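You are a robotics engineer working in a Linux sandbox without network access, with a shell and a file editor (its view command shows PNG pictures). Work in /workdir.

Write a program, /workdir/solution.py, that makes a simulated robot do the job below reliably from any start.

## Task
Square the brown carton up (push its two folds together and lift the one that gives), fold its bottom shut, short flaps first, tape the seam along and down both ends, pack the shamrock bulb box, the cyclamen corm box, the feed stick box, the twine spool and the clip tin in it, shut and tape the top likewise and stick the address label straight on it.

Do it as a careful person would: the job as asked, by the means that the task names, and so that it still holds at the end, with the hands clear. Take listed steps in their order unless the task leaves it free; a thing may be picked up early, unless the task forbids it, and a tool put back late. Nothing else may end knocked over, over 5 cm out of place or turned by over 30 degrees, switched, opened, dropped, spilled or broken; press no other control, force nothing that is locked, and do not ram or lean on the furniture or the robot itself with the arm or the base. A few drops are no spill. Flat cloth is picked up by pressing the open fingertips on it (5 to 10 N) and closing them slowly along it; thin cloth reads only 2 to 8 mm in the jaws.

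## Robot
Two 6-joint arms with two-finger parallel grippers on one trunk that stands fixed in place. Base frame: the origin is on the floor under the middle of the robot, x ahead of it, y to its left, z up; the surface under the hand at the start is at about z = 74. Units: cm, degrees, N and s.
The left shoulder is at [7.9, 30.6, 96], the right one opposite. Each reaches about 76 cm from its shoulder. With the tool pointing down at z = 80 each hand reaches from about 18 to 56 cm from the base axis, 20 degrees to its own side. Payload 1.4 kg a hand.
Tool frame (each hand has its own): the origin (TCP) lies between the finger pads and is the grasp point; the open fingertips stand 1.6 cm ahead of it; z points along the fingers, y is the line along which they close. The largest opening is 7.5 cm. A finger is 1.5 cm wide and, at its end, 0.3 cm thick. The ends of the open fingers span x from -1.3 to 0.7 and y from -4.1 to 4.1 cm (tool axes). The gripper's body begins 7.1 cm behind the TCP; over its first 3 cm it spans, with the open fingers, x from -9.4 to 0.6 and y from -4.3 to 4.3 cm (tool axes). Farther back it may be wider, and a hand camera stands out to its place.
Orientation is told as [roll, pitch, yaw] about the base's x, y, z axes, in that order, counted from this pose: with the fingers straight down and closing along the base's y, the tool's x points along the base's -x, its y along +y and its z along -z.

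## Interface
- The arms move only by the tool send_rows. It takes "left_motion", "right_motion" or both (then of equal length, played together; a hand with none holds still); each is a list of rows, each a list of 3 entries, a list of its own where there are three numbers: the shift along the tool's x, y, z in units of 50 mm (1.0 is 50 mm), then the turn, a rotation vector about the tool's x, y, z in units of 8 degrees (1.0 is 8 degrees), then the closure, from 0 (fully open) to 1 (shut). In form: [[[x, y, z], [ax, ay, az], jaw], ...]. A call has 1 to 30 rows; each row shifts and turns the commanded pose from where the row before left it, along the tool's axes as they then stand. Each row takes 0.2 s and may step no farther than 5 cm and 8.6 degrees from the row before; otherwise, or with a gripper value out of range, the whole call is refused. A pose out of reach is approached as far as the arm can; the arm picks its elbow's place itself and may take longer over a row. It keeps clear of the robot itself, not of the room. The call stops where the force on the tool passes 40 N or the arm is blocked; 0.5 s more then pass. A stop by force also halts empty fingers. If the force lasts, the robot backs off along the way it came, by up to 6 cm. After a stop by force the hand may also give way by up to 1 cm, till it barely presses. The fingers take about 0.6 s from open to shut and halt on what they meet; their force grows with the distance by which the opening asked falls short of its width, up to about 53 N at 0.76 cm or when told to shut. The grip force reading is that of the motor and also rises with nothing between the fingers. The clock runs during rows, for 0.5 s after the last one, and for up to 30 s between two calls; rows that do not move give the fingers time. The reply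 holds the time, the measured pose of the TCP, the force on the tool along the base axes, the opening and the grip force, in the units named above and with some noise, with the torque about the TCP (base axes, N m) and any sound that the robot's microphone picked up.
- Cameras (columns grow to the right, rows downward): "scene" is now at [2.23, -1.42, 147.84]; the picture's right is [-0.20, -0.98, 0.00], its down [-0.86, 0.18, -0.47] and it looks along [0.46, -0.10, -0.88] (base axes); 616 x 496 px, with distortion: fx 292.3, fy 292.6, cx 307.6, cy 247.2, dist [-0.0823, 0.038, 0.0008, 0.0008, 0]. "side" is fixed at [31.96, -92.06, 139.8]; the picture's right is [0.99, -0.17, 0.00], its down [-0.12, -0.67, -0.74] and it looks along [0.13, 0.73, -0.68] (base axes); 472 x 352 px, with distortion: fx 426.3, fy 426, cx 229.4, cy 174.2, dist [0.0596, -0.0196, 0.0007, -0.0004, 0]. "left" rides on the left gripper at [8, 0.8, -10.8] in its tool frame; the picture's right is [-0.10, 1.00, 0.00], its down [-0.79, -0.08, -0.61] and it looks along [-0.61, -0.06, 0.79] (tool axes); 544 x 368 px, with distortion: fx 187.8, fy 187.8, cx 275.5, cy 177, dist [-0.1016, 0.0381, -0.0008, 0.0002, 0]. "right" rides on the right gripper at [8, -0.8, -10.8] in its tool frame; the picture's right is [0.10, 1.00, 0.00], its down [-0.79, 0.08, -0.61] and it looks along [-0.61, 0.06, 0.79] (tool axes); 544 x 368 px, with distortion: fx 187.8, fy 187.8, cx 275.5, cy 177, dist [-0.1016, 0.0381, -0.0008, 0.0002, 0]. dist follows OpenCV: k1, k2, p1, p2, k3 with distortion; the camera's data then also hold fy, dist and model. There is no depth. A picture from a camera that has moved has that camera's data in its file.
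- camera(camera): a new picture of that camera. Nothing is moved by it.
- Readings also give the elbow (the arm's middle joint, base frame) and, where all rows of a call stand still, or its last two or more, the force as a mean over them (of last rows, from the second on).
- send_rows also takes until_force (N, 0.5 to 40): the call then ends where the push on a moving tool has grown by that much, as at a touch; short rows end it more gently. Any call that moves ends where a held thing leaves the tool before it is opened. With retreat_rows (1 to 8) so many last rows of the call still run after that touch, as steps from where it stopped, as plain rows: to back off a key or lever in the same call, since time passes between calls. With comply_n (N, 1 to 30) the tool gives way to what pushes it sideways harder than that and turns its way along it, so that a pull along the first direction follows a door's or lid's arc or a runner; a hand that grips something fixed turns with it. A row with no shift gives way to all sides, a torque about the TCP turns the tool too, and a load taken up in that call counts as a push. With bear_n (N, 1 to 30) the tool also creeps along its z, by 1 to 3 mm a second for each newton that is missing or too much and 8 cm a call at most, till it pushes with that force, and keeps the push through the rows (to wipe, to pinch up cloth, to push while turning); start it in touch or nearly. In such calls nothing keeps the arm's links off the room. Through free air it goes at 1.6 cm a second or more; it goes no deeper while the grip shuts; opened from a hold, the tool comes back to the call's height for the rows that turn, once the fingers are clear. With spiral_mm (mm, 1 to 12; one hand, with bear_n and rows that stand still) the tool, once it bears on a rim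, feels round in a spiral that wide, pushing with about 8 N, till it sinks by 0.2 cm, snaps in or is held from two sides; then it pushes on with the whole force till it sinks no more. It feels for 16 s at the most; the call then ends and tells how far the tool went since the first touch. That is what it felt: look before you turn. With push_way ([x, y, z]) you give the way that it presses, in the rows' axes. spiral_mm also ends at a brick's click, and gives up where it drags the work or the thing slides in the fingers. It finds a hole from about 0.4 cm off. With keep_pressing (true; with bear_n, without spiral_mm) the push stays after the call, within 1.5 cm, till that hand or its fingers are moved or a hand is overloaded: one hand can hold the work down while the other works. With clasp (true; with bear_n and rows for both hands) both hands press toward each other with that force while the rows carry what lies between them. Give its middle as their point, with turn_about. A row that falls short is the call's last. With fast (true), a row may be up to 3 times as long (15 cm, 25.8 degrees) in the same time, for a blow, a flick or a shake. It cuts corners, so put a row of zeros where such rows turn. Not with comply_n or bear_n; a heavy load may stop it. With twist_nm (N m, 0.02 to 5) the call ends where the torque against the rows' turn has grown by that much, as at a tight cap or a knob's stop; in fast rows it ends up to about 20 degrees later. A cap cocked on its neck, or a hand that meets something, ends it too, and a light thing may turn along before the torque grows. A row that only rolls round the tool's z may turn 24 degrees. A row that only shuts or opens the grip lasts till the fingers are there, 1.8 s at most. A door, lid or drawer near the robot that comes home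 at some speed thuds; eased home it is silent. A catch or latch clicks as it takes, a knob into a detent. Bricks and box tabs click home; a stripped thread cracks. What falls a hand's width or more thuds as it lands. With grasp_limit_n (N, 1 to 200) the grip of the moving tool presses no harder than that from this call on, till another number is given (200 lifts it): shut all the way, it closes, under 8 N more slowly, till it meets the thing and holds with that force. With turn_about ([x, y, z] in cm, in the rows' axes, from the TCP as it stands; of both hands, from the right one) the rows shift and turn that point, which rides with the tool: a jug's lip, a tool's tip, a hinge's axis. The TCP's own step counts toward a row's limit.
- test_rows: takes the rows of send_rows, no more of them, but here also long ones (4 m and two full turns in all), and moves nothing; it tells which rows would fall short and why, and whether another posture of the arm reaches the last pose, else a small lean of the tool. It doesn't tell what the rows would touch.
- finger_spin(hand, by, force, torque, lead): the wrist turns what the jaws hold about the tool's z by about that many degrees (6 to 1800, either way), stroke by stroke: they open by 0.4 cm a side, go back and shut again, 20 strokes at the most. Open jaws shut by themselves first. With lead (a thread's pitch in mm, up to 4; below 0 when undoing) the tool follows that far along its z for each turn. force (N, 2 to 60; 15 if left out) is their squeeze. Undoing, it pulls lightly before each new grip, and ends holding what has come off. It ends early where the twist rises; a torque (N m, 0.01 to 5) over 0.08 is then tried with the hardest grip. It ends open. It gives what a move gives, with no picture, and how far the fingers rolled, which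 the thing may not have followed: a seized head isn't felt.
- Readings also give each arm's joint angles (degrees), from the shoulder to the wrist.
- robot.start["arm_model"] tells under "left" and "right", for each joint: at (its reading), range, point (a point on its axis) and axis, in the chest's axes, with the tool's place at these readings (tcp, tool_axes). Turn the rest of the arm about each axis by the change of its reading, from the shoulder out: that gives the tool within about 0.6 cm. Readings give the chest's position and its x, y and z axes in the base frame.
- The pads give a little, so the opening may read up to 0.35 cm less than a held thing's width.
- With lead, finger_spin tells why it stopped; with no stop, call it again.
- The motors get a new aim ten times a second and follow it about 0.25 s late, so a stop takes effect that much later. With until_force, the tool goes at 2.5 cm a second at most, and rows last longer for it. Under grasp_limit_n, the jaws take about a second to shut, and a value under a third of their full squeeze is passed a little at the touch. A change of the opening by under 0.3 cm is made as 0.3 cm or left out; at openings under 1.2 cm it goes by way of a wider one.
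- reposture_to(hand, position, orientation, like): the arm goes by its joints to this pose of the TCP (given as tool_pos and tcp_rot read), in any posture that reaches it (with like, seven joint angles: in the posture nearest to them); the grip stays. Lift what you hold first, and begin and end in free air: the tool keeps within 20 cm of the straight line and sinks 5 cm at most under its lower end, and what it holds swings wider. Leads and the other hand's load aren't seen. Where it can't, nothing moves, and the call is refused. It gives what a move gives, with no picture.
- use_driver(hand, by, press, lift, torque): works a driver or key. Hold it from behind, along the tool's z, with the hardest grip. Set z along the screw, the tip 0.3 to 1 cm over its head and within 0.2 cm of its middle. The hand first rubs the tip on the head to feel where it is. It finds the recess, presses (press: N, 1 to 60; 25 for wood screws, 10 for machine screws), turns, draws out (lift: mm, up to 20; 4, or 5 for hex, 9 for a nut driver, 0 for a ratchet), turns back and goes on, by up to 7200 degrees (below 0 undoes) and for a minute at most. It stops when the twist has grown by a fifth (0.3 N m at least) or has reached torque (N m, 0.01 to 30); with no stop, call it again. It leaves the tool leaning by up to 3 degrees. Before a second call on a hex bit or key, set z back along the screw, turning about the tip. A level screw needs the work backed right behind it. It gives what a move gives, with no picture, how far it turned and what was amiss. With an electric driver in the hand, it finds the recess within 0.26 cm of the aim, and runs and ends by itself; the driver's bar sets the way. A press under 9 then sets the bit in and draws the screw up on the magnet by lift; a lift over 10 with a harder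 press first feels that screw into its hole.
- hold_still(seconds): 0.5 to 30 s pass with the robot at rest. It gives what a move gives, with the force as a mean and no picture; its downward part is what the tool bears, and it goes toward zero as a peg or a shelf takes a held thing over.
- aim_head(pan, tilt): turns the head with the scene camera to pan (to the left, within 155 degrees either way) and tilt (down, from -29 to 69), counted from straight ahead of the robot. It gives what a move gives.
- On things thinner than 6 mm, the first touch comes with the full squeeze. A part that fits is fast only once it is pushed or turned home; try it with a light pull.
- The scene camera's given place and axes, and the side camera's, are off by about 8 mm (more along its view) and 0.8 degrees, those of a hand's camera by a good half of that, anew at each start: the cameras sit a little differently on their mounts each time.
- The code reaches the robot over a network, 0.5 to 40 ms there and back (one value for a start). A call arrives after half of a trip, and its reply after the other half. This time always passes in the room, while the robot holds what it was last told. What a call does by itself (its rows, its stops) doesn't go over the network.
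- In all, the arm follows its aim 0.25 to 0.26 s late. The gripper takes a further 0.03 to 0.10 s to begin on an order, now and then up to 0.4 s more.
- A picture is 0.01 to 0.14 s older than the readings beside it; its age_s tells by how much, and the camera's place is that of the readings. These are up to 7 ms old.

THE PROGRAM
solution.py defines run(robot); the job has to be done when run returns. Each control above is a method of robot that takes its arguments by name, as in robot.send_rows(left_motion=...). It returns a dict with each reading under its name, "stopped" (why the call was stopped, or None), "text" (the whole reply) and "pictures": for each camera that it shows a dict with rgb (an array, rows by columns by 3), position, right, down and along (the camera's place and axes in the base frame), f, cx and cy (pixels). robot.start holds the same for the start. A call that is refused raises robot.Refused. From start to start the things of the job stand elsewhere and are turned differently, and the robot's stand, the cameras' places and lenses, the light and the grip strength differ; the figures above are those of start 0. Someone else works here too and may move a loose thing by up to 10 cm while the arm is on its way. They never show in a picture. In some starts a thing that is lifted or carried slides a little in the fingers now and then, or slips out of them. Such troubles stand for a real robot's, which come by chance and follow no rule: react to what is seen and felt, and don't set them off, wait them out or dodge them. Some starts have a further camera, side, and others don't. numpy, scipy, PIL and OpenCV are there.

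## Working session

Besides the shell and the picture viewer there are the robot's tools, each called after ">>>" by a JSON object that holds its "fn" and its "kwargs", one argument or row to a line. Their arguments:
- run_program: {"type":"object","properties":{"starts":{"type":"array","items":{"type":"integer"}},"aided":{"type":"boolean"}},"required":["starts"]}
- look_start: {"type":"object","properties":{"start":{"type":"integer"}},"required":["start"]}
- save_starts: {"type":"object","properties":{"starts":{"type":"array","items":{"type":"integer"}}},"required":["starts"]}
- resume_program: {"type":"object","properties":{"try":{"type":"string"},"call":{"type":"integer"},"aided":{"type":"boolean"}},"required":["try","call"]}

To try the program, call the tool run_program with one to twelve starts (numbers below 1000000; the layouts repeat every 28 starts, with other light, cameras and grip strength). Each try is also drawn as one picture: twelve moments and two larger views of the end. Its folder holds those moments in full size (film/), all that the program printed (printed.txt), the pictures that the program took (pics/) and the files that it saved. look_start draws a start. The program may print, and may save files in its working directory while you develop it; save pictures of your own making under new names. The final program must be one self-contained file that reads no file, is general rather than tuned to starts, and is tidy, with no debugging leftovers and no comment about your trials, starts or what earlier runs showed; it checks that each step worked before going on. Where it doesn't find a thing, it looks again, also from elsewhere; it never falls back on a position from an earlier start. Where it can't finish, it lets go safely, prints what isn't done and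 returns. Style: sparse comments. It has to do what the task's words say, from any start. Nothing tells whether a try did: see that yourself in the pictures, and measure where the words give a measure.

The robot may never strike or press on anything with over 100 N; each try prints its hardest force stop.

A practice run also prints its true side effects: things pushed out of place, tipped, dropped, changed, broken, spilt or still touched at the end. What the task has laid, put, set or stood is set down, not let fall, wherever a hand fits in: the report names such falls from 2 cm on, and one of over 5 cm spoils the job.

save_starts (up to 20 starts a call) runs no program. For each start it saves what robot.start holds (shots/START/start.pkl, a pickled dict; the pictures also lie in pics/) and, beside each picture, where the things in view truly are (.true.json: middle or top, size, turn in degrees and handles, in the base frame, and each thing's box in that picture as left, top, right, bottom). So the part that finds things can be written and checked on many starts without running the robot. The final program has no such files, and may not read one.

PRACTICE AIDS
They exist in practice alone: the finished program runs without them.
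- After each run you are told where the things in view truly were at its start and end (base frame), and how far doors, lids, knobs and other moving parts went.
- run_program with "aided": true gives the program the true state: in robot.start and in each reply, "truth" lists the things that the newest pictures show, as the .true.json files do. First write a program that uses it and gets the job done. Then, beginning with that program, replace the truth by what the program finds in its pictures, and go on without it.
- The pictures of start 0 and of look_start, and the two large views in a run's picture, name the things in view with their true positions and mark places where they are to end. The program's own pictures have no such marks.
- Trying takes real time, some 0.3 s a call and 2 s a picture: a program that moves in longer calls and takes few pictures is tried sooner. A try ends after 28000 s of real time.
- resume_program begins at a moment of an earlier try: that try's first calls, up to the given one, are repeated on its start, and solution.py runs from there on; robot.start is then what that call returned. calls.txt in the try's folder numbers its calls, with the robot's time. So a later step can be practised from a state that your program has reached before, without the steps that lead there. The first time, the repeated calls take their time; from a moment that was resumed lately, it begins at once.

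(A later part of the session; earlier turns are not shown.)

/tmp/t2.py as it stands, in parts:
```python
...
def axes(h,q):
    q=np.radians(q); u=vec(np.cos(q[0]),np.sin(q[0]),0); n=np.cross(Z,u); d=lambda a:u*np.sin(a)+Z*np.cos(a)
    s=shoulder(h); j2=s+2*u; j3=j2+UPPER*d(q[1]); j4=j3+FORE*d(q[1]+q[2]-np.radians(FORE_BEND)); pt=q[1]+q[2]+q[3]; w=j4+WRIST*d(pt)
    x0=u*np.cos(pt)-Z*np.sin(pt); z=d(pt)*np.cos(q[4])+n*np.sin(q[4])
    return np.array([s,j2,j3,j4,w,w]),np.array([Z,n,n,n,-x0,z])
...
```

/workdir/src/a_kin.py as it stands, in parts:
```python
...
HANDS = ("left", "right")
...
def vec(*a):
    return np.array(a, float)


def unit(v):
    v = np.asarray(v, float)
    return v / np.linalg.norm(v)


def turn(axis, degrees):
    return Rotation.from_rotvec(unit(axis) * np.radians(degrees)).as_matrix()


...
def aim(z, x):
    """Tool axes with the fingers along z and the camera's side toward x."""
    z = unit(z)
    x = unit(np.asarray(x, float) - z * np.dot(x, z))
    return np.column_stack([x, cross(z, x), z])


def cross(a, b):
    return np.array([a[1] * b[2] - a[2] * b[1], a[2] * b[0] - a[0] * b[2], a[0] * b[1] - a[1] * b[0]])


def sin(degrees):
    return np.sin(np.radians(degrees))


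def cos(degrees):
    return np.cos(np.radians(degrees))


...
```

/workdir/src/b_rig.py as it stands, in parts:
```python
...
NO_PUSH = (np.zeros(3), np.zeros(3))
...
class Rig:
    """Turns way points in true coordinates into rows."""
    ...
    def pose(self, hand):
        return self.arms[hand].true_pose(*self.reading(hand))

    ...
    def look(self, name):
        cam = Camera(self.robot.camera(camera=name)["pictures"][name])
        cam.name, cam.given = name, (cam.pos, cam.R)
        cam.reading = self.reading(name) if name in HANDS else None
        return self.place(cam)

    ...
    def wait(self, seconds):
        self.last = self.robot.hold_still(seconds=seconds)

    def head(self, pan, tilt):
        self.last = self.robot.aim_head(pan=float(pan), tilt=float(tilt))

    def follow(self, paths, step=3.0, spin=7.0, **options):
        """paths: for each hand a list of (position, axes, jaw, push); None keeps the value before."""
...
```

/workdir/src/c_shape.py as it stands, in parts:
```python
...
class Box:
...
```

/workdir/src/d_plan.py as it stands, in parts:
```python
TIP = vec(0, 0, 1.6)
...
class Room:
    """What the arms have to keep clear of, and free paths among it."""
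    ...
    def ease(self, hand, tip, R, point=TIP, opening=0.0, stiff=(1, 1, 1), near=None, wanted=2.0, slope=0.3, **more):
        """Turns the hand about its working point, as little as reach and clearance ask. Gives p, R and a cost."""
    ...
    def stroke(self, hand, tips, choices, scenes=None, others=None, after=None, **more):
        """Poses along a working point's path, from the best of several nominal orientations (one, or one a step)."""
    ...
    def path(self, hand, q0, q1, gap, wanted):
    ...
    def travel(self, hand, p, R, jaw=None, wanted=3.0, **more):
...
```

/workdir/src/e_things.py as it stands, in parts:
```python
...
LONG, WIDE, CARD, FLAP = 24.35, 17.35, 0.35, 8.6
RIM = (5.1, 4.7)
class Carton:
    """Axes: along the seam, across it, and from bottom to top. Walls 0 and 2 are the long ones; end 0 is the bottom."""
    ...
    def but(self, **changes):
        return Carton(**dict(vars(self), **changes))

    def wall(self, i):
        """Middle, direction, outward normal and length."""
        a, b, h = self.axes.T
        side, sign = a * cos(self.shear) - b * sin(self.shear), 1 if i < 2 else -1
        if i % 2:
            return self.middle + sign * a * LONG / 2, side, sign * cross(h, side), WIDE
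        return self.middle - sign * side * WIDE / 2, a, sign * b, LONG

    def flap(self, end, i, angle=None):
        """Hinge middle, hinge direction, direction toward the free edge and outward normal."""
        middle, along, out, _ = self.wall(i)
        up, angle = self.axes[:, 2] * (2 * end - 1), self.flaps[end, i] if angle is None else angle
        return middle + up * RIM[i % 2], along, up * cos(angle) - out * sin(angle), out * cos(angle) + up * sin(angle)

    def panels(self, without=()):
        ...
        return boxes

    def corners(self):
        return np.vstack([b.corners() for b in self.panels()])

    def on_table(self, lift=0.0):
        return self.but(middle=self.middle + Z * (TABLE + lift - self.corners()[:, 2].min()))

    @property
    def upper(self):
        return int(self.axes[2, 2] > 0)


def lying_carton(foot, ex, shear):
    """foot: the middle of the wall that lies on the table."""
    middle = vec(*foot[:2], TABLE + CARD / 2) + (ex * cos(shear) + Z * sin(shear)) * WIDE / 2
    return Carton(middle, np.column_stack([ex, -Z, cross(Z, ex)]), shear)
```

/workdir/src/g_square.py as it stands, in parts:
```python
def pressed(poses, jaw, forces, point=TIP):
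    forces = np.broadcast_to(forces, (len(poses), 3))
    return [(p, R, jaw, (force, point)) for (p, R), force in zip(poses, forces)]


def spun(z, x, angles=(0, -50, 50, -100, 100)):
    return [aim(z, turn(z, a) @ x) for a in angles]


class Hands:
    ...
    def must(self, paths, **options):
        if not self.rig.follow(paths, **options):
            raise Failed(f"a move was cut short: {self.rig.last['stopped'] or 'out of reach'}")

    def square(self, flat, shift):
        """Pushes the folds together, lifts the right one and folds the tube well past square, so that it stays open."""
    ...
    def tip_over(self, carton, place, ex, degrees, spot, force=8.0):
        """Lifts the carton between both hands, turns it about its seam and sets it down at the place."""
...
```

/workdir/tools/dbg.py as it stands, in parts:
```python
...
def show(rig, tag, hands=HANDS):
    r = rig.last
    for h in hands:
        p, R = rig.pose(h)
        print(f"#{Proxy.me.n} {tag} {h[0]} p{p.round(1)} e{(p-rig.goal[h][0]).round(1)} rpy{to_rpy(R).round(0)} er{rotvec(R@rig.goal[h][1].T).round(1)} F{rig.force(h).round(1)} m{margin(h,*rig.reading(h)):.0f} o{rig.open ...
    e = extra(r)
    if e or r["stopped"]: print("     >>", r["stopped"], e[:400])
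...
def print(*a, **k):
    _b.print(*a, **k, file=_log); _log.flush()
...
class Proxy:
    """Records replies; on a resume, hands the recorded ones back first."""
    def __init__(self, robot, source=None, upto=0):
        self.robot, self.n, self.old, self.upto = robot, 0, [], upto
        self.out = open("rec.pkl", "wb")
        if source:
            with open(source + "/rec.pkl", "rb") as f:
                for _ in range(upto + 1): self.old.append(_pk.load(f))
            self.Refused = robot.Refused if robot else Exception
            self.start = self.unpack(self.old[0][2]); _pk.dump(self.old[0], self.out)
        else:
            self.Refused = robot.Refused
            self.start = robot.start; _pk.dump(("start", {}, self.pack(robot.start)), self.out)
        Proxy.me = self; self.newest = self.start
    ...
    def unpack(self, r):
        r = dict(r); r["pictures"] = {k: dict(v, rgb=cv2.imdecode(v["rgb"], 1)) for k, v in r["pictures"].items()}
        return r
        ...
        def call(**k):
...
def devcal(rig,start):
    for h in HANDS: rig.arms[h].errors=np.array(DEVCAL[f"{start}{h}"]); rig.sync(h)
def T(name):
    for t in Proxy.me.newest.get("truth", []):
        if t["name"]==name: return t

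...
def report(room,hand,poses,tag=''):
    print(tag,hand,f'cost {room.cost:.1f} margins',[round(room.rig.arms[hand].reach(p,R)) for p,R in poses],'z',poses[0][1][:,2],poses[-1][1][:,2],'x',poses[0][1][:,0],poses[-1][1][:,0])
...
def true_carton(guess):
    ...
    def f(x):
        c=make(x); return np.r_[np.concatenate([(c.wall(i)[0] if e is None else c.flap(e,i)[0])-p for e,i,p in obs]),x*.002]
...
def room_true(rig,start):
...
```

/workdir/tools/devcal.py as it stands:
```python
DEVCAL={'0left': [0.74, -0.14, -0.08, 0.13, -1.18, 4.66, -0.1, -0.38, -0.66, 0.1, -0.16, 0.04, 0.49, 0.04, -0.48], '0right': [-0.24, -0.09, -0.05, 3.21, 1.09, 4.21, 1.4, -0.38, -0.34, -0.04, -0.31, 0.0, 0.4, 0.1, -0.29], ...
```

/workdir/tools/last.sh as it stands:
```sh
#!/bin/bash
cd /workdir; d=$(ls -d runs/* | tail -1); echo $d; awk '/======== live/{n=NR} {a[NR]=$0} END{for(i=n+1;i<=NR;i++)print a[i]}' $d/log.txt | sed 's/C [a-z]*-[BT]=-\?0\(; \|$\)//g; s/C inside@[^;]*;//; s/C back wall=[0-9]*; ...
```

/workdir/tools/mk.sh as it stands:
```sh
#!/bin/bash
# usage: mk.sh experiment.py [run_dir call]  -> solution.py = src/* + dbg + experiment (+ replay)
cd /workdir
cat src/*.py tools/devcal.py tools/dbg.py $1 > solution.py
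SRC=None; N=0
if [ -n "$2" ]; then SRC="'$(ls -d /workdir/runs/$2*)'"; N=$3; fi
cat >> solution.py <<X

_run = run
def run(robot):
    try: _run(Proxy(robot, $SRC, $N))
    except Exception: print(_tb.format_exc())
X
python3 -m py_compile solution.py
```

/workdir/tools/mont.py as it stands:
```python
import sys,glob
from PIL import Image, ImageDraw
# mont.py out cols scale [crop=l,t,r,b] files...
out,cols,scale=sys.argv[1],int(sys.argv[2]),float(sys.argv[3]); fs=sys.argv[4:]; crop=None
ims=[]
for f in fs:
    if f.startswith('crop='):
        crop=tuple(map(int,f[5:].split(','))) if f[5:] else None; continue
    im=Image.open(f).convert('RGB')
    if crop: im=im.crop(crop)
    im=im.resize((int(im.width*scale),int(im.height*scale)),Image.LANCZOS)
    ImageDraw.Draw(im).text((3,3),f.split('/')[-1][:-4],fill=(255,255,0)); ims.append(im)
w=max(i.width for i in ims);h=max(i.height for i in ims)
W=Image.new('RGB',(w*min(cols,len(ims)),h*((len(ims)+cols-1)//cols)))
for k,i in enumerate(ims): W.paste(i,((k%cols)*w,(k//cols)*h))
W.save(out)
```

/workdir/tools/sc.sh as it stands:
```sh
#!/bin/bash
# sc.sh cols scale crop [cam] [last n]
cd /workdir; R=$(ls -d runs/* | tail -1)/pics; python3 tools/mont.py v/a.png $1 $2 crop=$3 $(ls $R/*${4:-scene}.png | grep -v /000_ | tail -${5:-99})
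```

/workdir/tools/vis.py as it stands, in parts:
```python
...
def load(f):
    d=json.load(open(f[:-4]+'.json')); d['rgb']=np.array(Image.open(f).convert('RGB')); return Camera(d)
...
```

```bash
cd /workdir && cat > exp/pre1.py <<'E'
def heading(a): return vec(cos(a),sin(a),0)
def pre1(robot):
    rig=Rig(robot); devcal(rig,4); room=room_true(rig,4); hands=Hands(rig,room)
    room.boxes['gun']=Box((53,-48,77),turn(Z,10),(26,13,6))
    t=T('brown carton'); flat=lying_carton(t['centre'],heading(t['yaw']),2)
    rig.head(-10,52)
    c=hands.square(flat,8)
    rig.wait(2); rig.look('scene'); c=true_carton(c)
    c=hands.tip_over(c,(44,-14),heading(-82),-90,(-2.5,-1.5))
    rig.wait(2); rig.look('scene'); c=true_carton(c)
    return rig,room,hands,c
E
python3 - <<'E'
s=open('/workdir/tools/dbg.py').read()
if 'def save_state' not in s:
    s+='''
def checkpoint(rig,room,**more):
    _pk.dump(dict(n=Proxy.me.n,goal=rig.goal,cmd=rig.cmd,errors={h:rig.arms[h].errors for h in HANDS},loads={h:rig.arms[h].loads for h in HANDS},head=rig.head_error,held=room.held,
        boxes={k:(b.middle,b.axes,b.half*2) for k,b in room.boxes.items()},more={k:(vars(v) if isinstance(v,Carton) else v) for k,v in more.items()}),open(f'state{Proxy.me.n}.pkl','wb'))
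    print('checkpoint',Proxy.me.n)
def restore(robot):
    """Skips the recorded calls and takes the state saved at that call."""
    px=Proxy.me; d=_pk.load(open(f'{px.source}/state{px.upto}.pkl','rb')); rig=Rig(robot)
    for rec in px.old[1:]:
        _pk.dump(rec,px.out)
        if rec[0]!='camera': rig.last=px.unpack(rec[2])
    px.n=px.upto; px.newest=px.unpack(px.old[-1][2]); print("======== live from",px.n)
    rig.goal,rig.cmd,rig.head_error=d['goal'],d['cmd'],d['head']; room=Room(rig); room.held=d['held']
    for h in HANDS: rig.arms[h].errors,rig.arms[h].loads=d['errors'][h],d['loads'][h]
    room.boxes={k:Box(*v) for k,v in d['boxes'].items()}
    return rig,room,{k:(Carton(**v) if isinstance(v,dict) and 'shear' in v else v) for k,v in d['more'].items()}
'''
    s=s.replace("self.out = open(\"rec.pkl\", \"wb\")","self.out = open(\"rec.pkl\", \"wb\"); self.source=source")
    open('/workdir/tools/dbg.py','w').write(s)
E
cat exp/pre1.py > exp/e16.py; cat >> exp/e16.py <<'E'
def flap_path(room,hand,c,i,angles,r=7.0,leans=(55,12)):
    end=c.upper; out=c.wall(i)[2]
    tips=[];axes=[];scenes=[];push=[]
    for a in angles:
        hinge,along,way,normal=c.flap(end,i,a)
        tips.append(hinge+way*r+normal*.5); lean=np.interp(a,(0,135),leans)
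        axes.append(aim(-out*sin(lean)-Z*cos(lean),out)); f=c.flaps.copy(); f[end,i]=a; scenes.append(c.but(flaps=f).panels()); push.append(-normal*2.5)
    poses=room.stroke(hand,tips,[axes],scenes,other=False); report(room,hand,poses)
    return pressed(poses,1,push)
def run(robot):
    rig,room,hands,c=pre1(robot); checkpoint(rig,room,c=c)
    angles=[0,15,30,45,60,75,90,105,120,135,150]
    P={'left':flap_path(room,'left',c,3,angles),'right':flap_path(room,'right',c,1,angles)}
    out={'left':c.wall(3)[2],'right':c.wall(1)[2]}
    for h in HANDS: room.travel(h,P[h][0][0]+out[h]*2.5,P[h][0][1],1,extra=c.panels())
    k0=0
    for k in (4,6,8,9,10):
        rig.follow({h:P[h][k0:k+1] for h in HANDS},step=.8); rig.wait(.5); show(rig,f'fold{angles[k]}'); rig.look('scene'); c=true_carton(c)
        k0=max(0,k-6)
        rig.follow({h:[p[:3]+(NO_PUSH,) for p in P[h][k0:k+1][::-1]] for h in HANDS},step=1.2); rig.wait(2); rig.look('scene'); c=true_carton(c)
    rig.wait(25); rig.look('scene'); c=true_carton(c); checkpoint(rig,room,c=c)
E
tools/mk.sh exp/e16.py 034 33
```

```text
(no output)
```

>>> {"fn": "resume_program", "kwargs": {
  "try": "034_start4",
  "call": 33,
  "aided": true
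}}

```text
start 4: the program ran to its end; ended at 174 s after 34 calls; force stops 0; side effects: none; picture: runs/035_start4/film.png
truly, at the start (base frame, cm): brown carton middle [49.5, -6.5, 74.2], turned -90.0 degrees; shamrock bulb box middle [50.2, 33.1, 76.0], turned 86.0 degrees; brown carton inside top [45.0, -6.5, 82.8], turned -90.0 degrees; cyclamen corm box middle [58.4, 27.0, 76.0], turned 121.0 degrees; feed stick box middle [41.2, 25.3, 75.2], turned 130.0 degrees; twine spool middle [69.4, 27.5, 75.9], turned 145.0 degrees; clip tin middle [39.6, 13.8, 75.5], turned -174.0 degrees; address label middle [59.0, 14.0, 81.5], turned -90.0 degrees; brown carton front bottom flap middle [40.1, -6.5, 74.2], turned to 0.0 degrees (shut 90.0, open 0.0); brown carton left bottom flap middle [40.5, -3.0, 74.9], turned to 0.0 degrees (shut 90.0, open 0.0); brown carton back bottom flap middle [40.1, -23.5, 75.2], turned to 0.0 degrees (shut 90.0, open 0.0); brown carton left wall middle [49.5, -3.0, 74.9], turned to 2.0 degrees (shut 90.0, open 0.0); brown carton right bottom flap middle [40.5, -27.0, 74.5], turned to -0.0 degrees (shut 90.0, open 0.0); brown carton back wall middle [49.5, -23.5, 75.2], turned to 178.0 degrees (shut 90.0, open 0.0); spider plantlet middle [49.9, 73.3, 79.8], turned 90.0 degrees; brown carton right wall middle [49.5, -27.0, 74.5], turned to 2.0 degrees (shut 90.0, open 0.0)
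truly, at the end (base frame, cm): brown carton middle [35.6, -15.3, 87.6], turned -77.0 degrees; shamrock bulb box middle [50.2, 33.1, 76.0], turned 86.0 degrees; brown carton inside top [44.0, -13.4, 92.1], turned -77.0 degrees; cyclamen corm box middle [58.4, 27.0, 76.0], turned 121.0 degrees; feed stick box middle [41.2, 25.3, 75.2], turned 130.0 degrees; twine spool middle [69.4, 27.5, 75.9], turned 145.0 degrees; clip tin middle [39.6, 13.8, 75.5], turned -174.0 degrees; address label middle [59.0, 14.0, 81.5], turned -90.0 degrees; brown carton left bottom flap middle [42.2, -6.0, 92.8], turned to 84.0 degrees (shut 90.0, open 0.0); brown carton right bottom flap middle [46.0, -21.3, 92.7], turned to 84.5 degrees (shut 90.0, open 0.0); brown carton left wall middle [41.4, -1.8, 87.6], turned to 87.7 degrees (shut 90.0, open 0.0); brown carton right wall middle [46.9, -25.5, 87.6], turned to 87.7 degrees (shut 90.0, open 0.0); brown carton front bottom flap middle [35.5, -15.3, 97.0], turned to -1.5 degrees (shut 90.0, open 0.0); brown carton back bottom flap middle [52.8, -12.0, 97.0], turned to -1.5 degrees (shut 90.0, open 0.0); brown carton back wall middle [52.7, -12.0, 87.6], turned to 92.3 degrees (shut 90.0, open 0.0); brown carton left top flap middle [41.4, -1.8, 78.7], turned to 0.0 degrees (shut 90.0, open 0.0)
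truly, parts that move: brown carton front bottom flap turns from 90 (shut) to 0 (open) degrees: 0 at the start, -3.2 to 0 on the way, -1.5 at the end; brown carton left bottom flap turns from 90 (shut) to 0 (open) degrees: 0 at the start, 0 to 150.3 on the way, 84 at the end; brown carton back bottom flap turns from 90 (shut) to 0 (open) degrees: 0 at the start, -2.9 to 0 on the way, -1.5 at the end; brown carton left wall turns from 90 (shut) to 0 (open) degrees: 2 at the start, 2 to 88.5 on the way, 87.7 at the end; brown carton right bottom flap turns from 90 (shut) to 0 (open) degrees: -0 at the start, -0 to 151 on the way, 84.5 at the end; brown carton back wall turns from 90 (shut) to 0 (open) degrees: 178 at the start, 45 to 178 on the way, 92.3 at the end; brown carton right wall turns from 90 (shut) to 0 (open) degrees: 2 at the start, 2 to 135 on the way, 87.7 at the end; brown carton left top flap turns from 90 (shut) to 0 (open) degrees: 0 at the start, 0 to 0 on the way, 0 at the end
```

```bash
cd /workdir && tools/last.sh | cut -c1-200; tools/sc.sh 4 .8 180,100,500,370
```

```text
runs/035_start4
     carton [ 43.8 -13.8  87.6] moved[-0.2  0.2 -0.1] turned[-0.  0.  4.] shear 84 flaps [[0, 0, 0, 1], [0, 0, 0, 0]] (9 parts, res 0.1)
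checkpoint 33
 left cost 0.1 margins [43, 46, 49, 49, 44, 40, 35, 30, 26, 23, 21] z [ 0.09 -0.81 -0.57] [ 0.03 -0.24 -0.97] x [-0.07  0.57 -0.82] [-0.12  0.96 -0.24]
 right cost 0.2 margins [15, 15, 15, 15, 15, 15, 17, 20, 22, 24, 25] z [ 0.2   0.77 -0.6 ] [-0.03  0.24 -0.97] x [ 0.07 -0.62 -0.78] [ 0.11 -0.96 -0.24]
#37 fold60 l p[41.8 -5.6 97.9] e[-0.   1.   0.5] rpy[  0. -41. -82.] er[ 0.8 -0.1  1.2] F[-1.   4.5  3.5] m43 o0.0
#37 fold60 r p[ 45.9 -21.8  97.9] e[ 0.2 -0.8  0.5] rpy[ -8. -43.  97.] er[-1.1 -1.6 -0.6] F[-2.2 -3.6  3.6] m15 o0.0
     carton [ 43.8 -13.6  87.6] moved[-0.   0.2 -0. ] turned[-0. -0.  0.] shear 84 flaps [[-3, 48, -3, 49], [0, 0, 0, 0]] (9 parts, res 0.1)
     carton [ 43.7 -13.6  87.6] moved[-0.1 -0.   0. ] turned[ 0. -0.  1.] shear 84 flaps [[-2, 23, -2, 24], [0, 0, 0, 0]] (9 parts, res 0.1)
#43 fold90 l p[42.4 -8.  95.1] e[ 0.4 -0.1  0.9] rpy[  2. -35. -84.] er[-1.6 -1.6  0.4] F[-0.6  1.   3. ] m36 o0.0
#43 fold90 r p[ 45.3 -19.6  94.9] e[-0.4 -0.   0.8] rpy[ -2. -34.  96.] er[ 0.7  0.1 -0.2] F[-2.1 -0.9  4.5] m16 o0.0
     carton [ 44.2 -13.6  87.6] moved[ 0.5 -0.   0. ] turned[-0.  0. -0.] shear 88 flaps [[-2, 84, -2, 83], [0, 0, 0, 0]] (9 parts, res 0.1)
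     carton [ 44.1 -13.6  87.6] moved[-0.1 -0.   0. ] turned[ 0. -0.  0.] shear 87 flaps [[-2, 44, -2, 44], [0, 0, 0, 0]] (9 parts, res 0.1)
#49 fold120 l p[42.1 -7.5 91.2] e[0.2 0.  0.5] rpy[  0. -25. -83.] er[-1.  -0.2  0.3] F[-1.8  1.3  1.7] m27 o0.0
#49 fold120 r p[ 45.6 -20.2  91.2] e[-0.1 -0.1  0.5] rpy[ -1. -24.  96.] er[ 0.4 -0.4 -0.1] F[-0.4  0.9  2.6] m22 o0.0
     carton [ 44.2 -13.6  87.6] moved[ 0.1 -0.  -0. ] turned[0. 0. 0.] shear 88 flaps [[-2, 118, -2, 118], [0, 0, 0, 0]] (9 parts, res 0.1)
     carton [ 44.1 -13.7  87.6] moved[-0.1 -0.   0. ] turned[-0.  0.  0.] shear 88 flaps [[-2, 64, -2, 64], [0, 0, 0, 0]] (9 parts, res 0.1)
#55 fold135 l p[42.1 -6.6 89.8] e[0.3 0.1 0.6] rpy[  1. -20. -83.] er[-1.1 -0.7  0.4] F[-0.  -1.2  2. ] m25 o0.0
#55 fold135 r p[ 45.8 -21.   89.7] e[-0.1 -0.1  0.4] rpy[ -1. -19.  96.] er[ 0.5 -0.3 -0.2] F[-0.4  1.4  2.8] m24 o0.0
     carton [ 44.1 -13.7  87.6] moved[ 0. -0.  0.] turned[ 0. -0.  0.] shear 88 flaps [[-2, 134, -2, 133], [0, 0, 0, 0]] (9 parts, res 0.1)
     carton [ 44.1 -13.6  87.6] moved[-0.  0. -0.] turned[ 0.  0. -0.] shear 88 flaps [[-2, 74, -2, 74], [0, 0, 0, 0]] (9 parts, res 0.1)
#61 fold150 l p[41.8 -5.3 88.3] e[0.1 0.1 0.3] rpy[  1. -15. -83.] er[-0.6 -0.3  0.3] F[-1.2 -0.1  0.9] m22 o0.0
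#61 fold150 r p[ 45.8 -22.3  88.4] e[-0.2 -0.2  0.3] rpy[  0. -14.  96.] er[ 0.3  0.1 -0.4] F[-0.5  1.8  1.8] m25 o0.0
     carton [ 44.1 -13.7  87.6] moved[-0. -0.  0.] turned[-0. -0. -0.] shear 88 flaps [[-2, 151, -2, 150], [0, 0, 0, 0]] (9 parts, res 0.1)
     carton [ 44.1 -13.7  87.6] moved[ 0.  0. -0.] turned[0. 0. 0.] shear 88 flaps [[-2, 84, -2, 84], [0, 0, 0, 0]] (9 parts, res 0.1)
     carton [ 44.1 -13.7  87.6] moved[ 0.  0. -0.] turned[ 0. -0.  0.] shear 88 flaps [[-2, 84, -2, 84], [0, 0, 0, 0]] (9 parts, res 0.1)
checkpoint 67
```

```bash
cd /workdir && cat > exp/e17.py <<'E'
def flap_path(room,hand,c,i,angles,choices,others=None,r=7.0,shift=0,force=3.5):
    end=c.upper
    tips=[];scenes=[];push=[]
    for a in angles:
        hinge,along,way,normal=c.flap(end,i,a)
        tips.append(hinge+way*r+normal*.5+c.axes[:,0]*shift); f=c.flaps.copy(); f[end,i]=f[end,i-2]=a; scenes.append(c.but(flaps=f).panels()); push.append(-normal*force)
    poses=room.stroke(hand,tips,choices,scenes,others=others,stiff=(.6,.6,.4),**({} if others else dict(other=False))); report(room,hand,poses)
    return pressed(poses,1,push)
def run(robot):
    rig,room,d=restore(robot); c=d['c']; hands=Hands(rig,room)
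    ex=c.axes[:,0]; ey=cross(Z,ex)
    rig.follow({'left':[(rig.goal['left'][0]+Z*8-ex*6,)],'right':[(rig.goal['right'][0]+Z*8+ex*6,)]})
    angles=[0,15,30,45,60,75,90]
    R=flap_path(room,'right',c,2,angles,spun(-ex*.7+ey*.3-Z,ey,(0,45,-45,90,-90)))
    L=flap_path(room,'left',c,0,angles,spun(ex*1.2+ey*.6-Z*.8,Z,(0,45,-45,90,-90)),others=R)
    P={'left':L,'right':R}; out={'left':c.wall(0)[2],'right':c.wall(2)[2]}
    for h in HANDS: room.travel(h,P[h][0][0]+out[h]*2,P[h][0][1],1,extra=c.panels(),wanted=2)
    rig.follow({h:[P[h][0][:3]] for h in HANDS},step=.6); show(rig,'touch'); rig.look('scene'); c=true_carton(c)
    rig.follow({h:P[h][1:4] for h in HANDS},step=.6); show(rig,'45'); rig.look('scene'); c=true_carton(c)
    rig.follow({h:P[h][4:] for h in HANDS},step=.6); show(rig,'90'); rig.look('scene'); c=true_carton(c)
    rig.follow({h:[(None,None,None,(-Z*6,TIP))]*4 for h in HANDS}); show(rig,'90+'); rig.look('scene'); c=true_carton(c)
    rig.follow({h:[p[:3]+(NO_PUSH,) for p in P[h][:1:-1]] for h in HANDS},step=1.2); rig.wait(1); rig.look('scene'); c=true_carton(c)
    checkpoint(rig,room,c=c)
E
tools/mk.sh exp/e17.py 035 67
```

```text
(no output)
```

>>> {"fn": "resume_program", "kwargs": {
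  "try": "035_start4",
  "call": 67,
  "aided": true
}}

```text
start 4: the program ran to its end; ended at 197 s after 14 calls; force stops 0; side effects: none; picture: runs/036_start4/film.png
truly, at the start (base frame, cm): brown carton middle [49.5, -6.5, 74.2], turned -90.0 degrees; shamrock bulb box middle [50.2, 33.1, 76.0], turned 86.0 degrees; brown carton inside top [45.0, -6.5, 82.8], turned -90.0 degrees; cyclamen corm box middle [58.4, 27.0, 76.0], turned 121.0 degrees; feed stick box middle [41.2, 25.3, 75.2], turned 130.0 degrees; twine spool middle [69.4, 27.5, 75.9], turned 145.0 degrees; clip tin middle [39.6, 13.8, 75.5], turned -174.0 degrees; address label middle [59.0, 14.0, 81.5], turned -90.0 degrees; brown carton front bottom flap middle [40.1, -6.5, 74.2], turned to 0.0 degrees (shut 90.0, open 0.0); brown carton left bottom flap middle [40.5, -3.0, 74.9], turned to 0.0 degrees (shut 90.0, open 0.0); brown carton back bottom flap middle [40.1, -23.5, 75.2], turned to 0.0 degrees (shut 90.0, open 0.0); brown carton left wall middle [49.5, -3.0, 74.9], turned to 2.0 degrees (shut 90.0, open 0.0); brown carton right bottom flap middle [40.5, -27.0, 74.5], turned to -0.0 degrees (shut 90.0, open 0.0); brown carton back wall middle [49.5, -23.5, 75.2], turned to 178.0 degrees (shut 90.0, open 0.0); spider plantlet middle [49.9, 73.3, 79.8], turned 90.0 degrees; brown carton right wall middle [49.5, -27.0, 74.5], turned to 2.0 degrees (shut 90.0, open 0.0)
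truly, at the end (base frame, cm): brown carton middle [42.7, -13.7, 87.6], turned -116.0 degrees; shamrock bulb box middle [50.2, 33.1, 76.0], turned 86.0 degrees; brown carton inside top [50.5, -17.5, 92.1], turned -116.0 degrees; cyclamen corm box middle [58.4, 27.0, 76.0], turned 121.0 degrees; twine spool middle [69.4, 27.5, 75.9], turned 145.0 degrees; address label middle [59.0, 14.0, 81.5], turned -90.0 degrees; brown carton front bottom flap middle [42.6, -13.6, 97.0], turned to -1.2 degrees (shut 90.0, open 0.0); brown carton left bottom flap middle [53.9, -10.5, 92.8], turned to 84.0 degrees (shut 90.0, open 0.0); brown carton back bottom flap middle [56.1, -20.6, 96.4], turned to 31.9 degrees (shut 90.0, open 0.0); brown carton right bottom flap middle [47.0, -24.7, 92.6], turned to 86.9 degrees (shut 90.0, open 0.0); brown carton left wall middle [55.8, -6.7, 87.6], turned to 89.0 degrees (shut 90.0, open 0.0); brown carton back wall middle [58.2, -21.6, 87.6], turned to 91.0 degrees (shut 90.0, open 0.0); brown carton right wall middle [45.1, -28.5, 87.6], turned to 89.0 degrees (shut 90.0, open 0.0); brown carton front top flap middle [42.7, -13.6, 78.3], turned to -0.2 degrees (shut 90.0, open 0.0); brown carton left top flap middle [55.8, -6.7, 78.7], turned to 0.0 degrees (shut 90.0, open 0.0); brown carton back top flap middle [58.1, -21.5, 78.3], turned to 1.3 degrees (shut 90.0, open 0.0)
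truly, parts that move: brown carton front bottom flap turns from 90 (shut) to 0 (open) degrees: 0 at the start, -3.8 to 13.3 on the way, -1.2 at the end; brown carton left bottom flap turns from 90 (shut) to 0 (open) degrees: 0 at the start, 0 to 150.3 on the way, 84 at the end; brown carton back bottom flap turns from 90 (shut) to 0 (open) degrees: 0 at the start, -2.9 to 32 on the way, 31.9 at the end; brown carton left wall turns from 90 (shut) to 0 (open) degrees: 2 at the start, 2 to 89.6 on the way, 89 at the end; brown carton right bottom flap turns from 90 (shut) to 0 (open) degrees: -0 at the start, -0 to 151 on the way, 86.9 at the end; brown carton back wall turns from 90 (shut) to 0 (open) degrees: 178 at the start, 90.3 to 178 on the way, 91 at the end; brown carton right wall turns from 90 (shut) to 0 (open) degrees: 2 at the start, 2 to 89.7 on the way, 89 at the end; brown carton right top flap turns from 90 (shut) to 0 (open) degrees: -0 at the start, -0 to -0 on the way, -0 at the end
```

```bash
cd /workdir && tools/last.sh | cut -c1-200; tools/sc.sh 3 1 180,100,500,370
```

```text
runs/036_start4
 right cost 0.0 margins [15, 18, 22, 25, 29, 33, 37] z [ 0.14  0.61 -0.78] [ 0.12  0.6  -0.79] x [ 0.2  -0.79 -0.58] [ 0.19 -0.8  -0.57]
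 left cost 2.1 margins [36, 34, 33, 32, 32, 32, 33] z [ 0.55 -0.66 -0.51] [ 0.56 -0.64 -0.53] x [0.77 0.64 0.  ] [ 0.75  0.67 -0.02]
#71 touch l p[ 33.8 -14.5 101.1] e[-0.4 -0.1  0.5] rpy[  60.   -0. -141.] er[-0.7 -0.3 -0.4] F[-1.3  1.7 -0.7] m36 o0.0
#71 touch r p[ 53.4 -12.8 101.1] e[0.5 0.1 0.1] rpy[-18. -36. 105.] er[ 0.8 -1.2  0.2] F[9.2 1.6 3.9] m17 o0.0
     carton [ 43.8 -13.8  87.6] moved[-0.3 -0.1  0. ] turned[-0.  0. -1.] shear 88 flaps [[0, 84, 2, 84], [1, 0, 0, 0]] (9 parts, res 0.1)
#73 45 l p[ 36.3 -14.7  97.9] e[-2.9 -1.5 -0.9] rpy[  57.   -3. -146.] er[ 0.4  3.5 -5.8] F[-9.2 -1.1  2.1] m32 o0.0
#73 45 r p[ 50.3 -13.6 100.1] e[2.3 0.4 0.8] rpy[-22. -35. 108.] er[ 1.2 -5.8  0.4] F[11.5  2.8  4.9] m31 o0.0
     carton [ 44.9 -13.5  87.6] moved[1.1 0.3 0. ] turned[-0. -0. -5.] shear 90 flaps [[13, 85, 28, 84], [0, 0, 2, 0]] (11 parts, res 0.1)
#75 90 l p[ 40.  -11.8  90.9] e[-1.6  0.9 -3.1] rpy[  52.   -1. -139.] er[ 4.6  4.4 -1.2] F[ 0.3 -0.6  0.5] m33 o0.0
#75 90 r p[ 45.4 -14.9  93.6] e[-0.2 -0.3 -0.9] rpy[-13. -34. 102.] er[-1.   1.5 -0.2] F[2.2 0.7 1.9] m37 o0.0
     carton [ 50.3 -13.7  88.1] moved[ 5.4 -0.2  0.5] turned[ 0. -3. -8.] shear 89 flaps [[-4, 87, 32, 84], [-1, 0, 2, 0]] (11 parts, res 0.1)
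#77 90+ l p[ 39.5 -11.1  89.5] e[-2.1  1.6 -4.6] rpy[  49.   -1. -139.] er[ 6.9  6.4 -1.1] F[-0.3 -0.3  1.5] m34 o0.0
#77 90+ r p[ 44.6 -15.4  92.7] e[-1.  -0.8 -1.8] rpy[-10. -33. 100.] er[-2.6  3.7 -1. ] F[-1.6 -0.2  0.5] m36 o0.0
     carton [ 49.7 -13.7  88.3] moved[-0.6 -0.   0.2] turned[-0. -2. -0.] shear 89 flaps [[-3, 87, 32, 84], [0, 0, 2, 0]] (11 parts, res 0.1)
     carton [ 50.4 -17.6  87.6] moved[ 0.7 -4.  -0.7] turned[  1.   4. -26.] shear 89 flaps [[-1, 87, 32, 84], [0, 0, 1, 0]] (11 parts, res 0.1)
checkpoint 81
```

View /workdir/v/a.png

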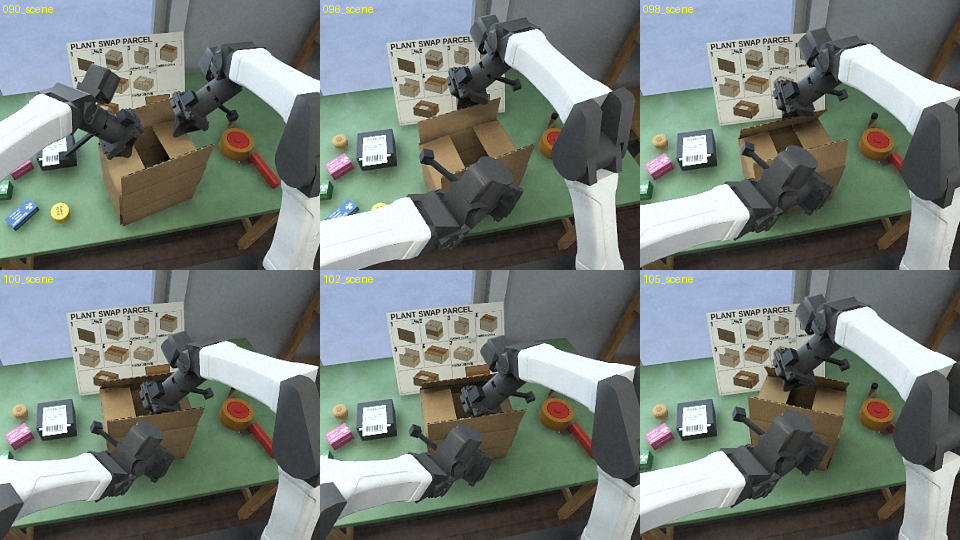

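```bash
cd /workdir
cat > src/h_fold.py <<'E'


HEEL = vec(-5, 0, -1.85)


class Folder(Hands):
    def flap_stroke(self, hand, carton, i, angles, choices, force, radius=6.7, shift=0.0, **more):
        tips, scenes, forces = [], [], []
        for a in angles:
            hinge, _, way, out = carton.flap(carton.upper, i, a)
            tips.append(hinge + way * radius + out * 0.4 + carton.axes[:, 0] * shift)
            scenes.append(carton.folded({i: a}).panels())
            forces.append(-out * force)
        poses = self.room.stroke(hand, tips, choices, scenes, **more)
        report(self.room,hand,poses,f'flap{i}')
        return pressed(poses, 1, forces)

    def approach(self, hand, pose, offset, carton, wanted=2.5):
        self.room.travel(hand, pose[0] + offset, pose[1], pose[2], wanted=wanted, extra=carton.panels())

    def fold_short(self, carton, peak):
        angles = np.linspace(0, peak, 10)
        paths = {}
        for hand, i in zip(HANDS, (3, 1)):
            out = carton.wall(i)[2]
            axes = [aim(-out * sin(lean) - Z * cos(lean), out) for lean in np.interp(angles, (0, 135), (55, 12))]
            paths[hand] = self.flap_stroke(hand, carton, i, angles, [axes], 3.0, other=False)
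            self.approach(hand, paths[hand][0], out * 3, carton)
        self.must(paths, step=0.8)
        self.must({h: [p[:3] + (NO_PUSH,) for p in path[:1:-1]] for h, path in paths.items()}, step=1.2)
        return carton.folded({1: peak * 0.55, 3: peak * 0.55})

    def fold_long(self, carton):
        rig = self.rig
        ex, ey, top = carton.frame()
        near, far = carton.sides()
        flat = carton.folded({1: 90, 3: 90})
        R = aim(-ex * sin(52) - Z * cos(52), Z)
        bar = (top + ey * 2.6 - Z * 0.7 - R @ HEEL, R, 1, (-Z * 6, HEEL))
        angles = (0, 15, 30, 45, 60, 75, 90)
        above = (bar[0] + Z * 13 + ex * 8, R, 1, NO_PUSH)
        left = self.flap_stroke("left", flat, near, angles, spun(ex * 1.2 + ey * 0.6 - Z * 0.8, Z, (0, 45, -45, 90, -90)), 3.5,
                                shift=-2, others=[bar] * 4 + [above] * 3, stiff=(0.6, 0.6, 0.4))
        right = self.flap_stroke("right", flat.folded({near: 90}), far, angles, spun(-ex * 0.7 - Z, -ey, (0, 45, -45, 90, -90)), 3.5,
                                 shift=1, others=[left[-1]] * 7, stiff=(1, 1, 0.4))
        self.approach("left", left[0], -ey * 3, carton)
        self.approach("right", bar, Z * 7, carton, 1.5)
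        self.must({"right": [(bar[0] + Z * 3,), bar]}, step=0.8)
        show(rig,'bar',['right']); rig.look('scene'); true_carton(carton)
        self.must({"left": left[:4], "right": [(), (None, None, None, (-Z * 7 - ey * 2, HEEL)), (), ()]}, step=0.6)
        show(rig,'45'); rig.look('scene'); true_carton(carton)
        self.must({"right": [(bar[0] + Z, R, 1, NO_PUSH), (bar[0] + Z * 7,), above]}, step=1.2)
        self.must({"left": left[4:] + [(None, None, None, (-Z * 7, TIP))]}, step=0.6)
        show(rig,'90',['left']); rig.look('scene'); true_carton(carton)
        self.approach("right", right[0], ey * 2, flat.folded({near: 90}), 2)
        self.must({"right": right, "left": [(None, None, None, (-Z * 7 + ey * n, TIP)) for n in (1, 2, 2, 1.5, 1, 0, 0)]}, step=0.6)
        show(rig,'both'); rig.look('scene'); true_carton(carton)
        self.must({h: [p[:3] + (NO_PUSH,) for p in path[:2:-1]] + [(path[3][0] + Z * 5,)] for h, path in zip(HANDS, (left, right))}, step=1.2)
        return flat.folded({near: 47, far: 47})
E
python3 - <<'E'
s=open('/workdir/src/e_things.py').read()
s=s.replace('''    @property
    def upper''','''    def folded(self, angles):
        flaps = self.flaps.copy()
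        flaps[self.upper, list(angles)] = list(angles.values())
        return self.but(flaps=flaps)

    def frame(self):
        """Level directions to the right along the seam and away from the robot, and the middle of the shut upper face."""
        ex = unit(self.axes[:, 0] * vec(1, 1, 0))
        return ex, cross(Z, ex), self.middle + Z * (RIM[0] + CARD / 2)

    def sides(self):
        """The near and the far long wall."""
        return (0, 2) if self.axes[:, 1] @ self.frame()[1] < 0 else (2, 0)

    @property
    def upper''')
open('/workdir/src/e_things.py','w').write(s)
E
cat > exp/e18.py <<'E'
def run(robot):
    rig,room,d=restore(robot); c=d['c']; hands=Folder(rig,room)
    c=hands.fold_short(c,130); rig.look('scene'); c=true_carton(c); checkpoint(rig,room,c=c)
    c=hands.fold_long(c); rig.wait(1); rig.look('scene'); c=true_carton(c); checkpoint(rig,room,c=c)
E
tools/mk.sh exp/e18.py 035 33
```

```text
(no output)
```

>>> {"fn": "resume_program", "kwargs": {
  "try": "035_start4",
  "call": 33,
  "aided": true
}}

```text
start 4: the program ran to its end; ended at 121 s after 13 calls; force stops 0; side effects: parcel front bottom is still touched; picture: runs/037_start4/film.png
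truly, at the start (base frame, cm): brown carton middle [49.5, -6.5, 74.2], turned -90.0 degrees; shamrock bulb box middle [50.2, 33.1, 76.0], turned 86.0 degrees; brown carton inside top [45.0, -6.5, 82.8], turned -90.0 degrees; cyclamen corm box middle [58.4, 27.0, 76.0], turned 121.0 degrees; feed stick box middle [41.2, 25.3, 75.2], turned 130.0 degrees; twine spool middle [69.4, 27.5, 75.9], turned 145.0 degrees; clip tin middle [39.6, 13.8, 75.5], turned -174.0 degrees; address label middle [59.0, 14.0, 81.5], turned -90.0 degrees; brown carton front bottom flap middle [40.1, -6.5, 74.2], turned to 0.0 degrees (shut 90.0, open 0.0); brown carton left bottom flap middle [40.5, -3.0, 74.9], turned to 0.0 degrees (shut 90.0, open 0.0); brown carton back bottom flap middle [40.1, -23.5, 75.2], turned to 0.0 degrees (shut 90.0, open 0.0); brown carton left wall middle [49.5, -3.0, 74.9], turned to 2.0 degrees (shut 90.0, open 0.0); brown carton right bottom flap middle [40.5, -27.0, 74.5], turned to -0.0 degrees (shut 90.0, open 0.0); brown carton back wall middle [49.5, -23.5, 75.2], turned to 178.0 degrees (shut 90.0, open 0.0); spider plantlet middle [49.9, 73.3, 79.8], turned 90.0 degrees; brown carton right wall middle [49.5, -27.0, 74.5], turned to 2.0 degrees (shut 90.0, open 0.0)
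truly, at the end (base frame, cm): brown carton middle [40.2, -9.8, 87.6], turned -98.0 degrees; shamrock bulb box middle [50.2, 33.1, 76.0], turned 86.0 degrees; brown carton inside top [48.7, -11.1, 92.1], turned -98.0 degrees; cyclamen corm box middle [58.4, 27.0, 76.0], turned 121.0 degrees; feed stick box middle [41.2, 25.3, 75.2], turned 130.0 degrees; twine spool middle [69.4, 27.5, 75.9], turned 145.0 degrees; clip tin middle [39.6, 13.8, 75.5], turned -174.0 degrees; address label middle [59.0, 14.0, 81.5], turned -90.0 degrees; brown carton front bottom flap middle [40.3, -9.8, 97.0], turned to 1.6 degrees (shut 90.0, open 0.0); brown carton left bottom flap middle [50.0, -2.9, 93.9], turned to 68.2 degrees (shut 90.0, open 0.0); brown carton back bottom flap middle [57.3, -12.2, 97.0], turned to 1.2 degrees (shut 90.0, open 0.0); brown carton right bottom flap middle [47.5, -19.1, 93.9], turned to 68.9 degrees (shut 90.0, open 0.0); brown carton right wall middle [47.0, -23.1, 87.6], turned to 90.3 degrees (shut 90.0, open 0.0); brown carton front top flap middle [40.2, -9.8, 78.3], turned to 0.3 degrees (shut 90.0, open 0.0); brown carton left wall middle [50.6, 1.0, 87.6], turned to 90.3 degrees (shut 90.0, open 0.0); brown carton back wall middle [57.3, -12.3, 87.6], turned to 89.7 degrees (shut 90.0, open 0.0)
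truly, parts that move: brown carton front bottom flap turns from 90 (shut) to 0 (open) degrees: 0 at the start, -1.5 to 3.8 on the way, 1.6 at the end; brown carton left bottom flap turns from 90 (shut) to 0 (open) degrees: 0 at the start, 0 to 130.6 on the way, 68.2 at the end; brown carton back bottom flap turns from 90 (shut) to 0 (open) degrees: 0 at the start, -1.5 to 5.9 on the way, 1.2 at the end; brown carton left wall turns from 90 (shut) to 0 (open) degrees: 2 at the start, 2 to 91 on the way, 90.3 at the end; brown carton right bottom flap turns from 90 (shut) to 0 (open) degrees: -0 at the start, -0 to 131.2 on the way, 68.9 at the end; brown carton back wall turns from 90 (shut) to 0 (open) degrees: 178 at the start, 89 to 178 on the way, 89.7 at the end; brown carton right wall turns from 90 (shut) to 0 (open) degrees: 2 at the start, 2 to 91 on the way, 90.3 at the end; brown carton right top flap turns from 90 (shut) to 0 (open) degrees: -0 at the start, -0 to -0 on the way, -0 at the end
```

```bash
cd /workdir && tools/last.sh | cut -c1-200; tools/sc.sh 3 1 180,100,500,370
```

```text
runs/037_start4
flap3 left cost 0.1 margins [43, 45, 49, 49, 45, 41, 37, 32, 28, 25] z [ 0.09 -0.81 -0.57] [ 0.04 -0.34 -0.94] x [-0.07  0.57 -0.82] [-0.11  0.93 -0.34]
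flap1 right cost 0.2 margins [15, 15, 15, 15, 15, 15, 17, 19, 21, 23] z [ 0.2   0.78 -0.6 ] [-0.03  0.34 -0.94] x [ 0.07 -0.62 -0.78] [ 0.11 -0.93 -0.35]
     carton [ 44.1 -13.7  87.6] moved[ 0.3  0.1 -0. ] turned[ 0. -0. -0.] shear 88 flaps [[-2, 69, -2, 68], [0, 0, 0, 0]] (9 parts, res 0.1)
checkpoint 38
flap0 left cost 0.0 margins [34, 33, 32, 31, 30, 30, 32] z [ 0.54 -0.67 -0.51] [ 0.47 -0.58 -0.66] x [0.78 0.62 0.  ] [ 0.77  0.64 -0.02]
flap2 right cost 0.3 margins [15, 15, 15, 15, 15, 15, 15] z [ 0.25  0.46 -0.85] [-0.03  0.54 -0.84] x [-0.84  0.54  0.04] [-0.87  0.41  0.29]
#42 bar r p[47.2 -8.9 96.3] e[ 1.5 -0.2  1.3] rpy[ 10.  49. -71.] er[-1.6 -6.8 -0.2] F[1.8 0.9 5.8] m23 o0.0
     >> None the right forearm leant on something, up to 11 N
     carton [ 45.3 -13.3  87.8] moved[1.2 0.4 0.2] turned[-0.  1. -1.] shear 88 flaps [[-2, 91, 0, 75], [0, 0, 6, 0]] (9 parts, res 0.1)
#44 45 l p[ 37.6 -10.7  96.5] e[-1.   0.5 -2. ] rpy[  55.   -1. -142.] er[ 2.8  3.2 -0.7] F[-3.5 -0.4  0.3] m32 o0.0
#44 45 r p[47.2 -8.8 96. ] e[ 1.5 -0.1  1.1] rpy[ 10.  48. -71.] er[-1.9 -6.9 -0.2] F[1.2 1.1 5.3] m24 o0.0
     >> None the right forearm leant on something, up to 11 N
     carton [ 47.2 -12.6  87.9] moved[3.1 1.1 0.3] turned[-0.  2. -8.] shear 91 flaps [[4, 94, 6, 78], [0, 0, 8, 0]] (11 parts, res 0.1)
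Traceback (most recent call last):
  File "solution.py", line 865, in run
    try: _run(Proxy(robot, '/workdir/runs/035_start4', 33))
         ~~~~^^^^^^^^^^^^^^^^^^^^^^^^^^^^^^^^^^^^^^^^^^^^^^
  File "solution.py", line 861, in run
    c=hands.fold_long(c); rig.wait(1); rig.look('scene'); c=true_carton(c); checkpoint(rig,room,c=c)
  File "solution.py", line 714, in fold_long
    self.must({"right": [(bar[0] + Z, R, 1, NO_PUSH), (bar[0] + Z * 7,), above]}, step=1.2)
    ~~~~~~~~~^^^^^^^^^^^^^^^^^^^^^^^^^^^^^^^^^^^^^^^^^^^^^^^^^^^^^^^^^^^^^^^^^^^^^^^^^^^^^^
  File "solution.py", line 567, in must
    raise Failed(f"a move was cut short: {self.rig.last['stopped'] or 'out of reach'}")
<run_path>.Failed: a move was cut short: out of reach
```

View /workdir/v/a.png

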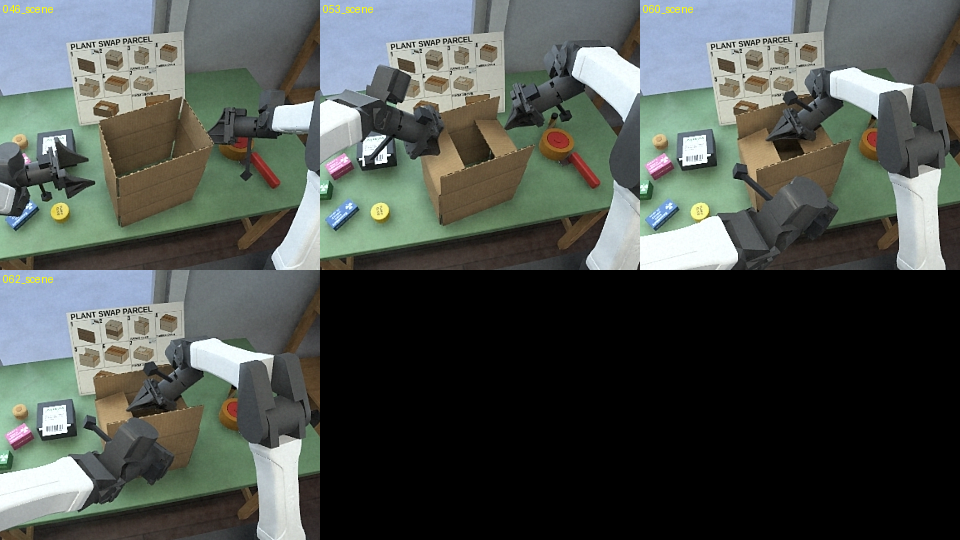

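```bash
cd /workdir && python3 - <<'E'
s=open('/workdir/src/h_fold.py').read()
s=s.replace("R = aim(-ex * sin(52) - Z * cos(52), Z)","R = aim(-ex * sin(37) - Z * cos(37), Z)")
s=s.replace("top + ey * 2.6 - Z * 0.7","top + ey * 2.2 - Z * 0.6")
s=s.replace("above = (bar[0] + Z * 13 + ex * 8, R, 1, NO_PUSH)","""above = self.room.ease("right", top + ey * 2.5 + Z * 10 + ex * 4, R, HEEL, other=False, extra=flat.panels())[:2] + (1, NO_PUSH)""")
s=s.replace("""self.approach("right", bar, Z * 7, carton, 1.5)""","""self.approach("right", above, 0, carton, 2)""")
s=s.replace("""[(bar[0] + Z * 3,), bar]""","""[(bar[0] + Z * 4, R), bar]""")
s=s.replace("(bar[0] + Z * 7,), above","(bar[0] + Z * 4,), above")
open('/workdir/src/h_fold.py','w').write(s)
E
cat > exp/e18.py <<'E'
def run(robot):
    rig,room,d=restore(robot); c=d['c']; hands=Folder(rig,room)
    c=hands.fold_long(c); rig.wait(1); rig.look('scene'); c=true_carton(c); checkpoint(rig,room,c=c)
E
tools/mk.sh exp/e18.py 037 38
```

```text
(no output)
```

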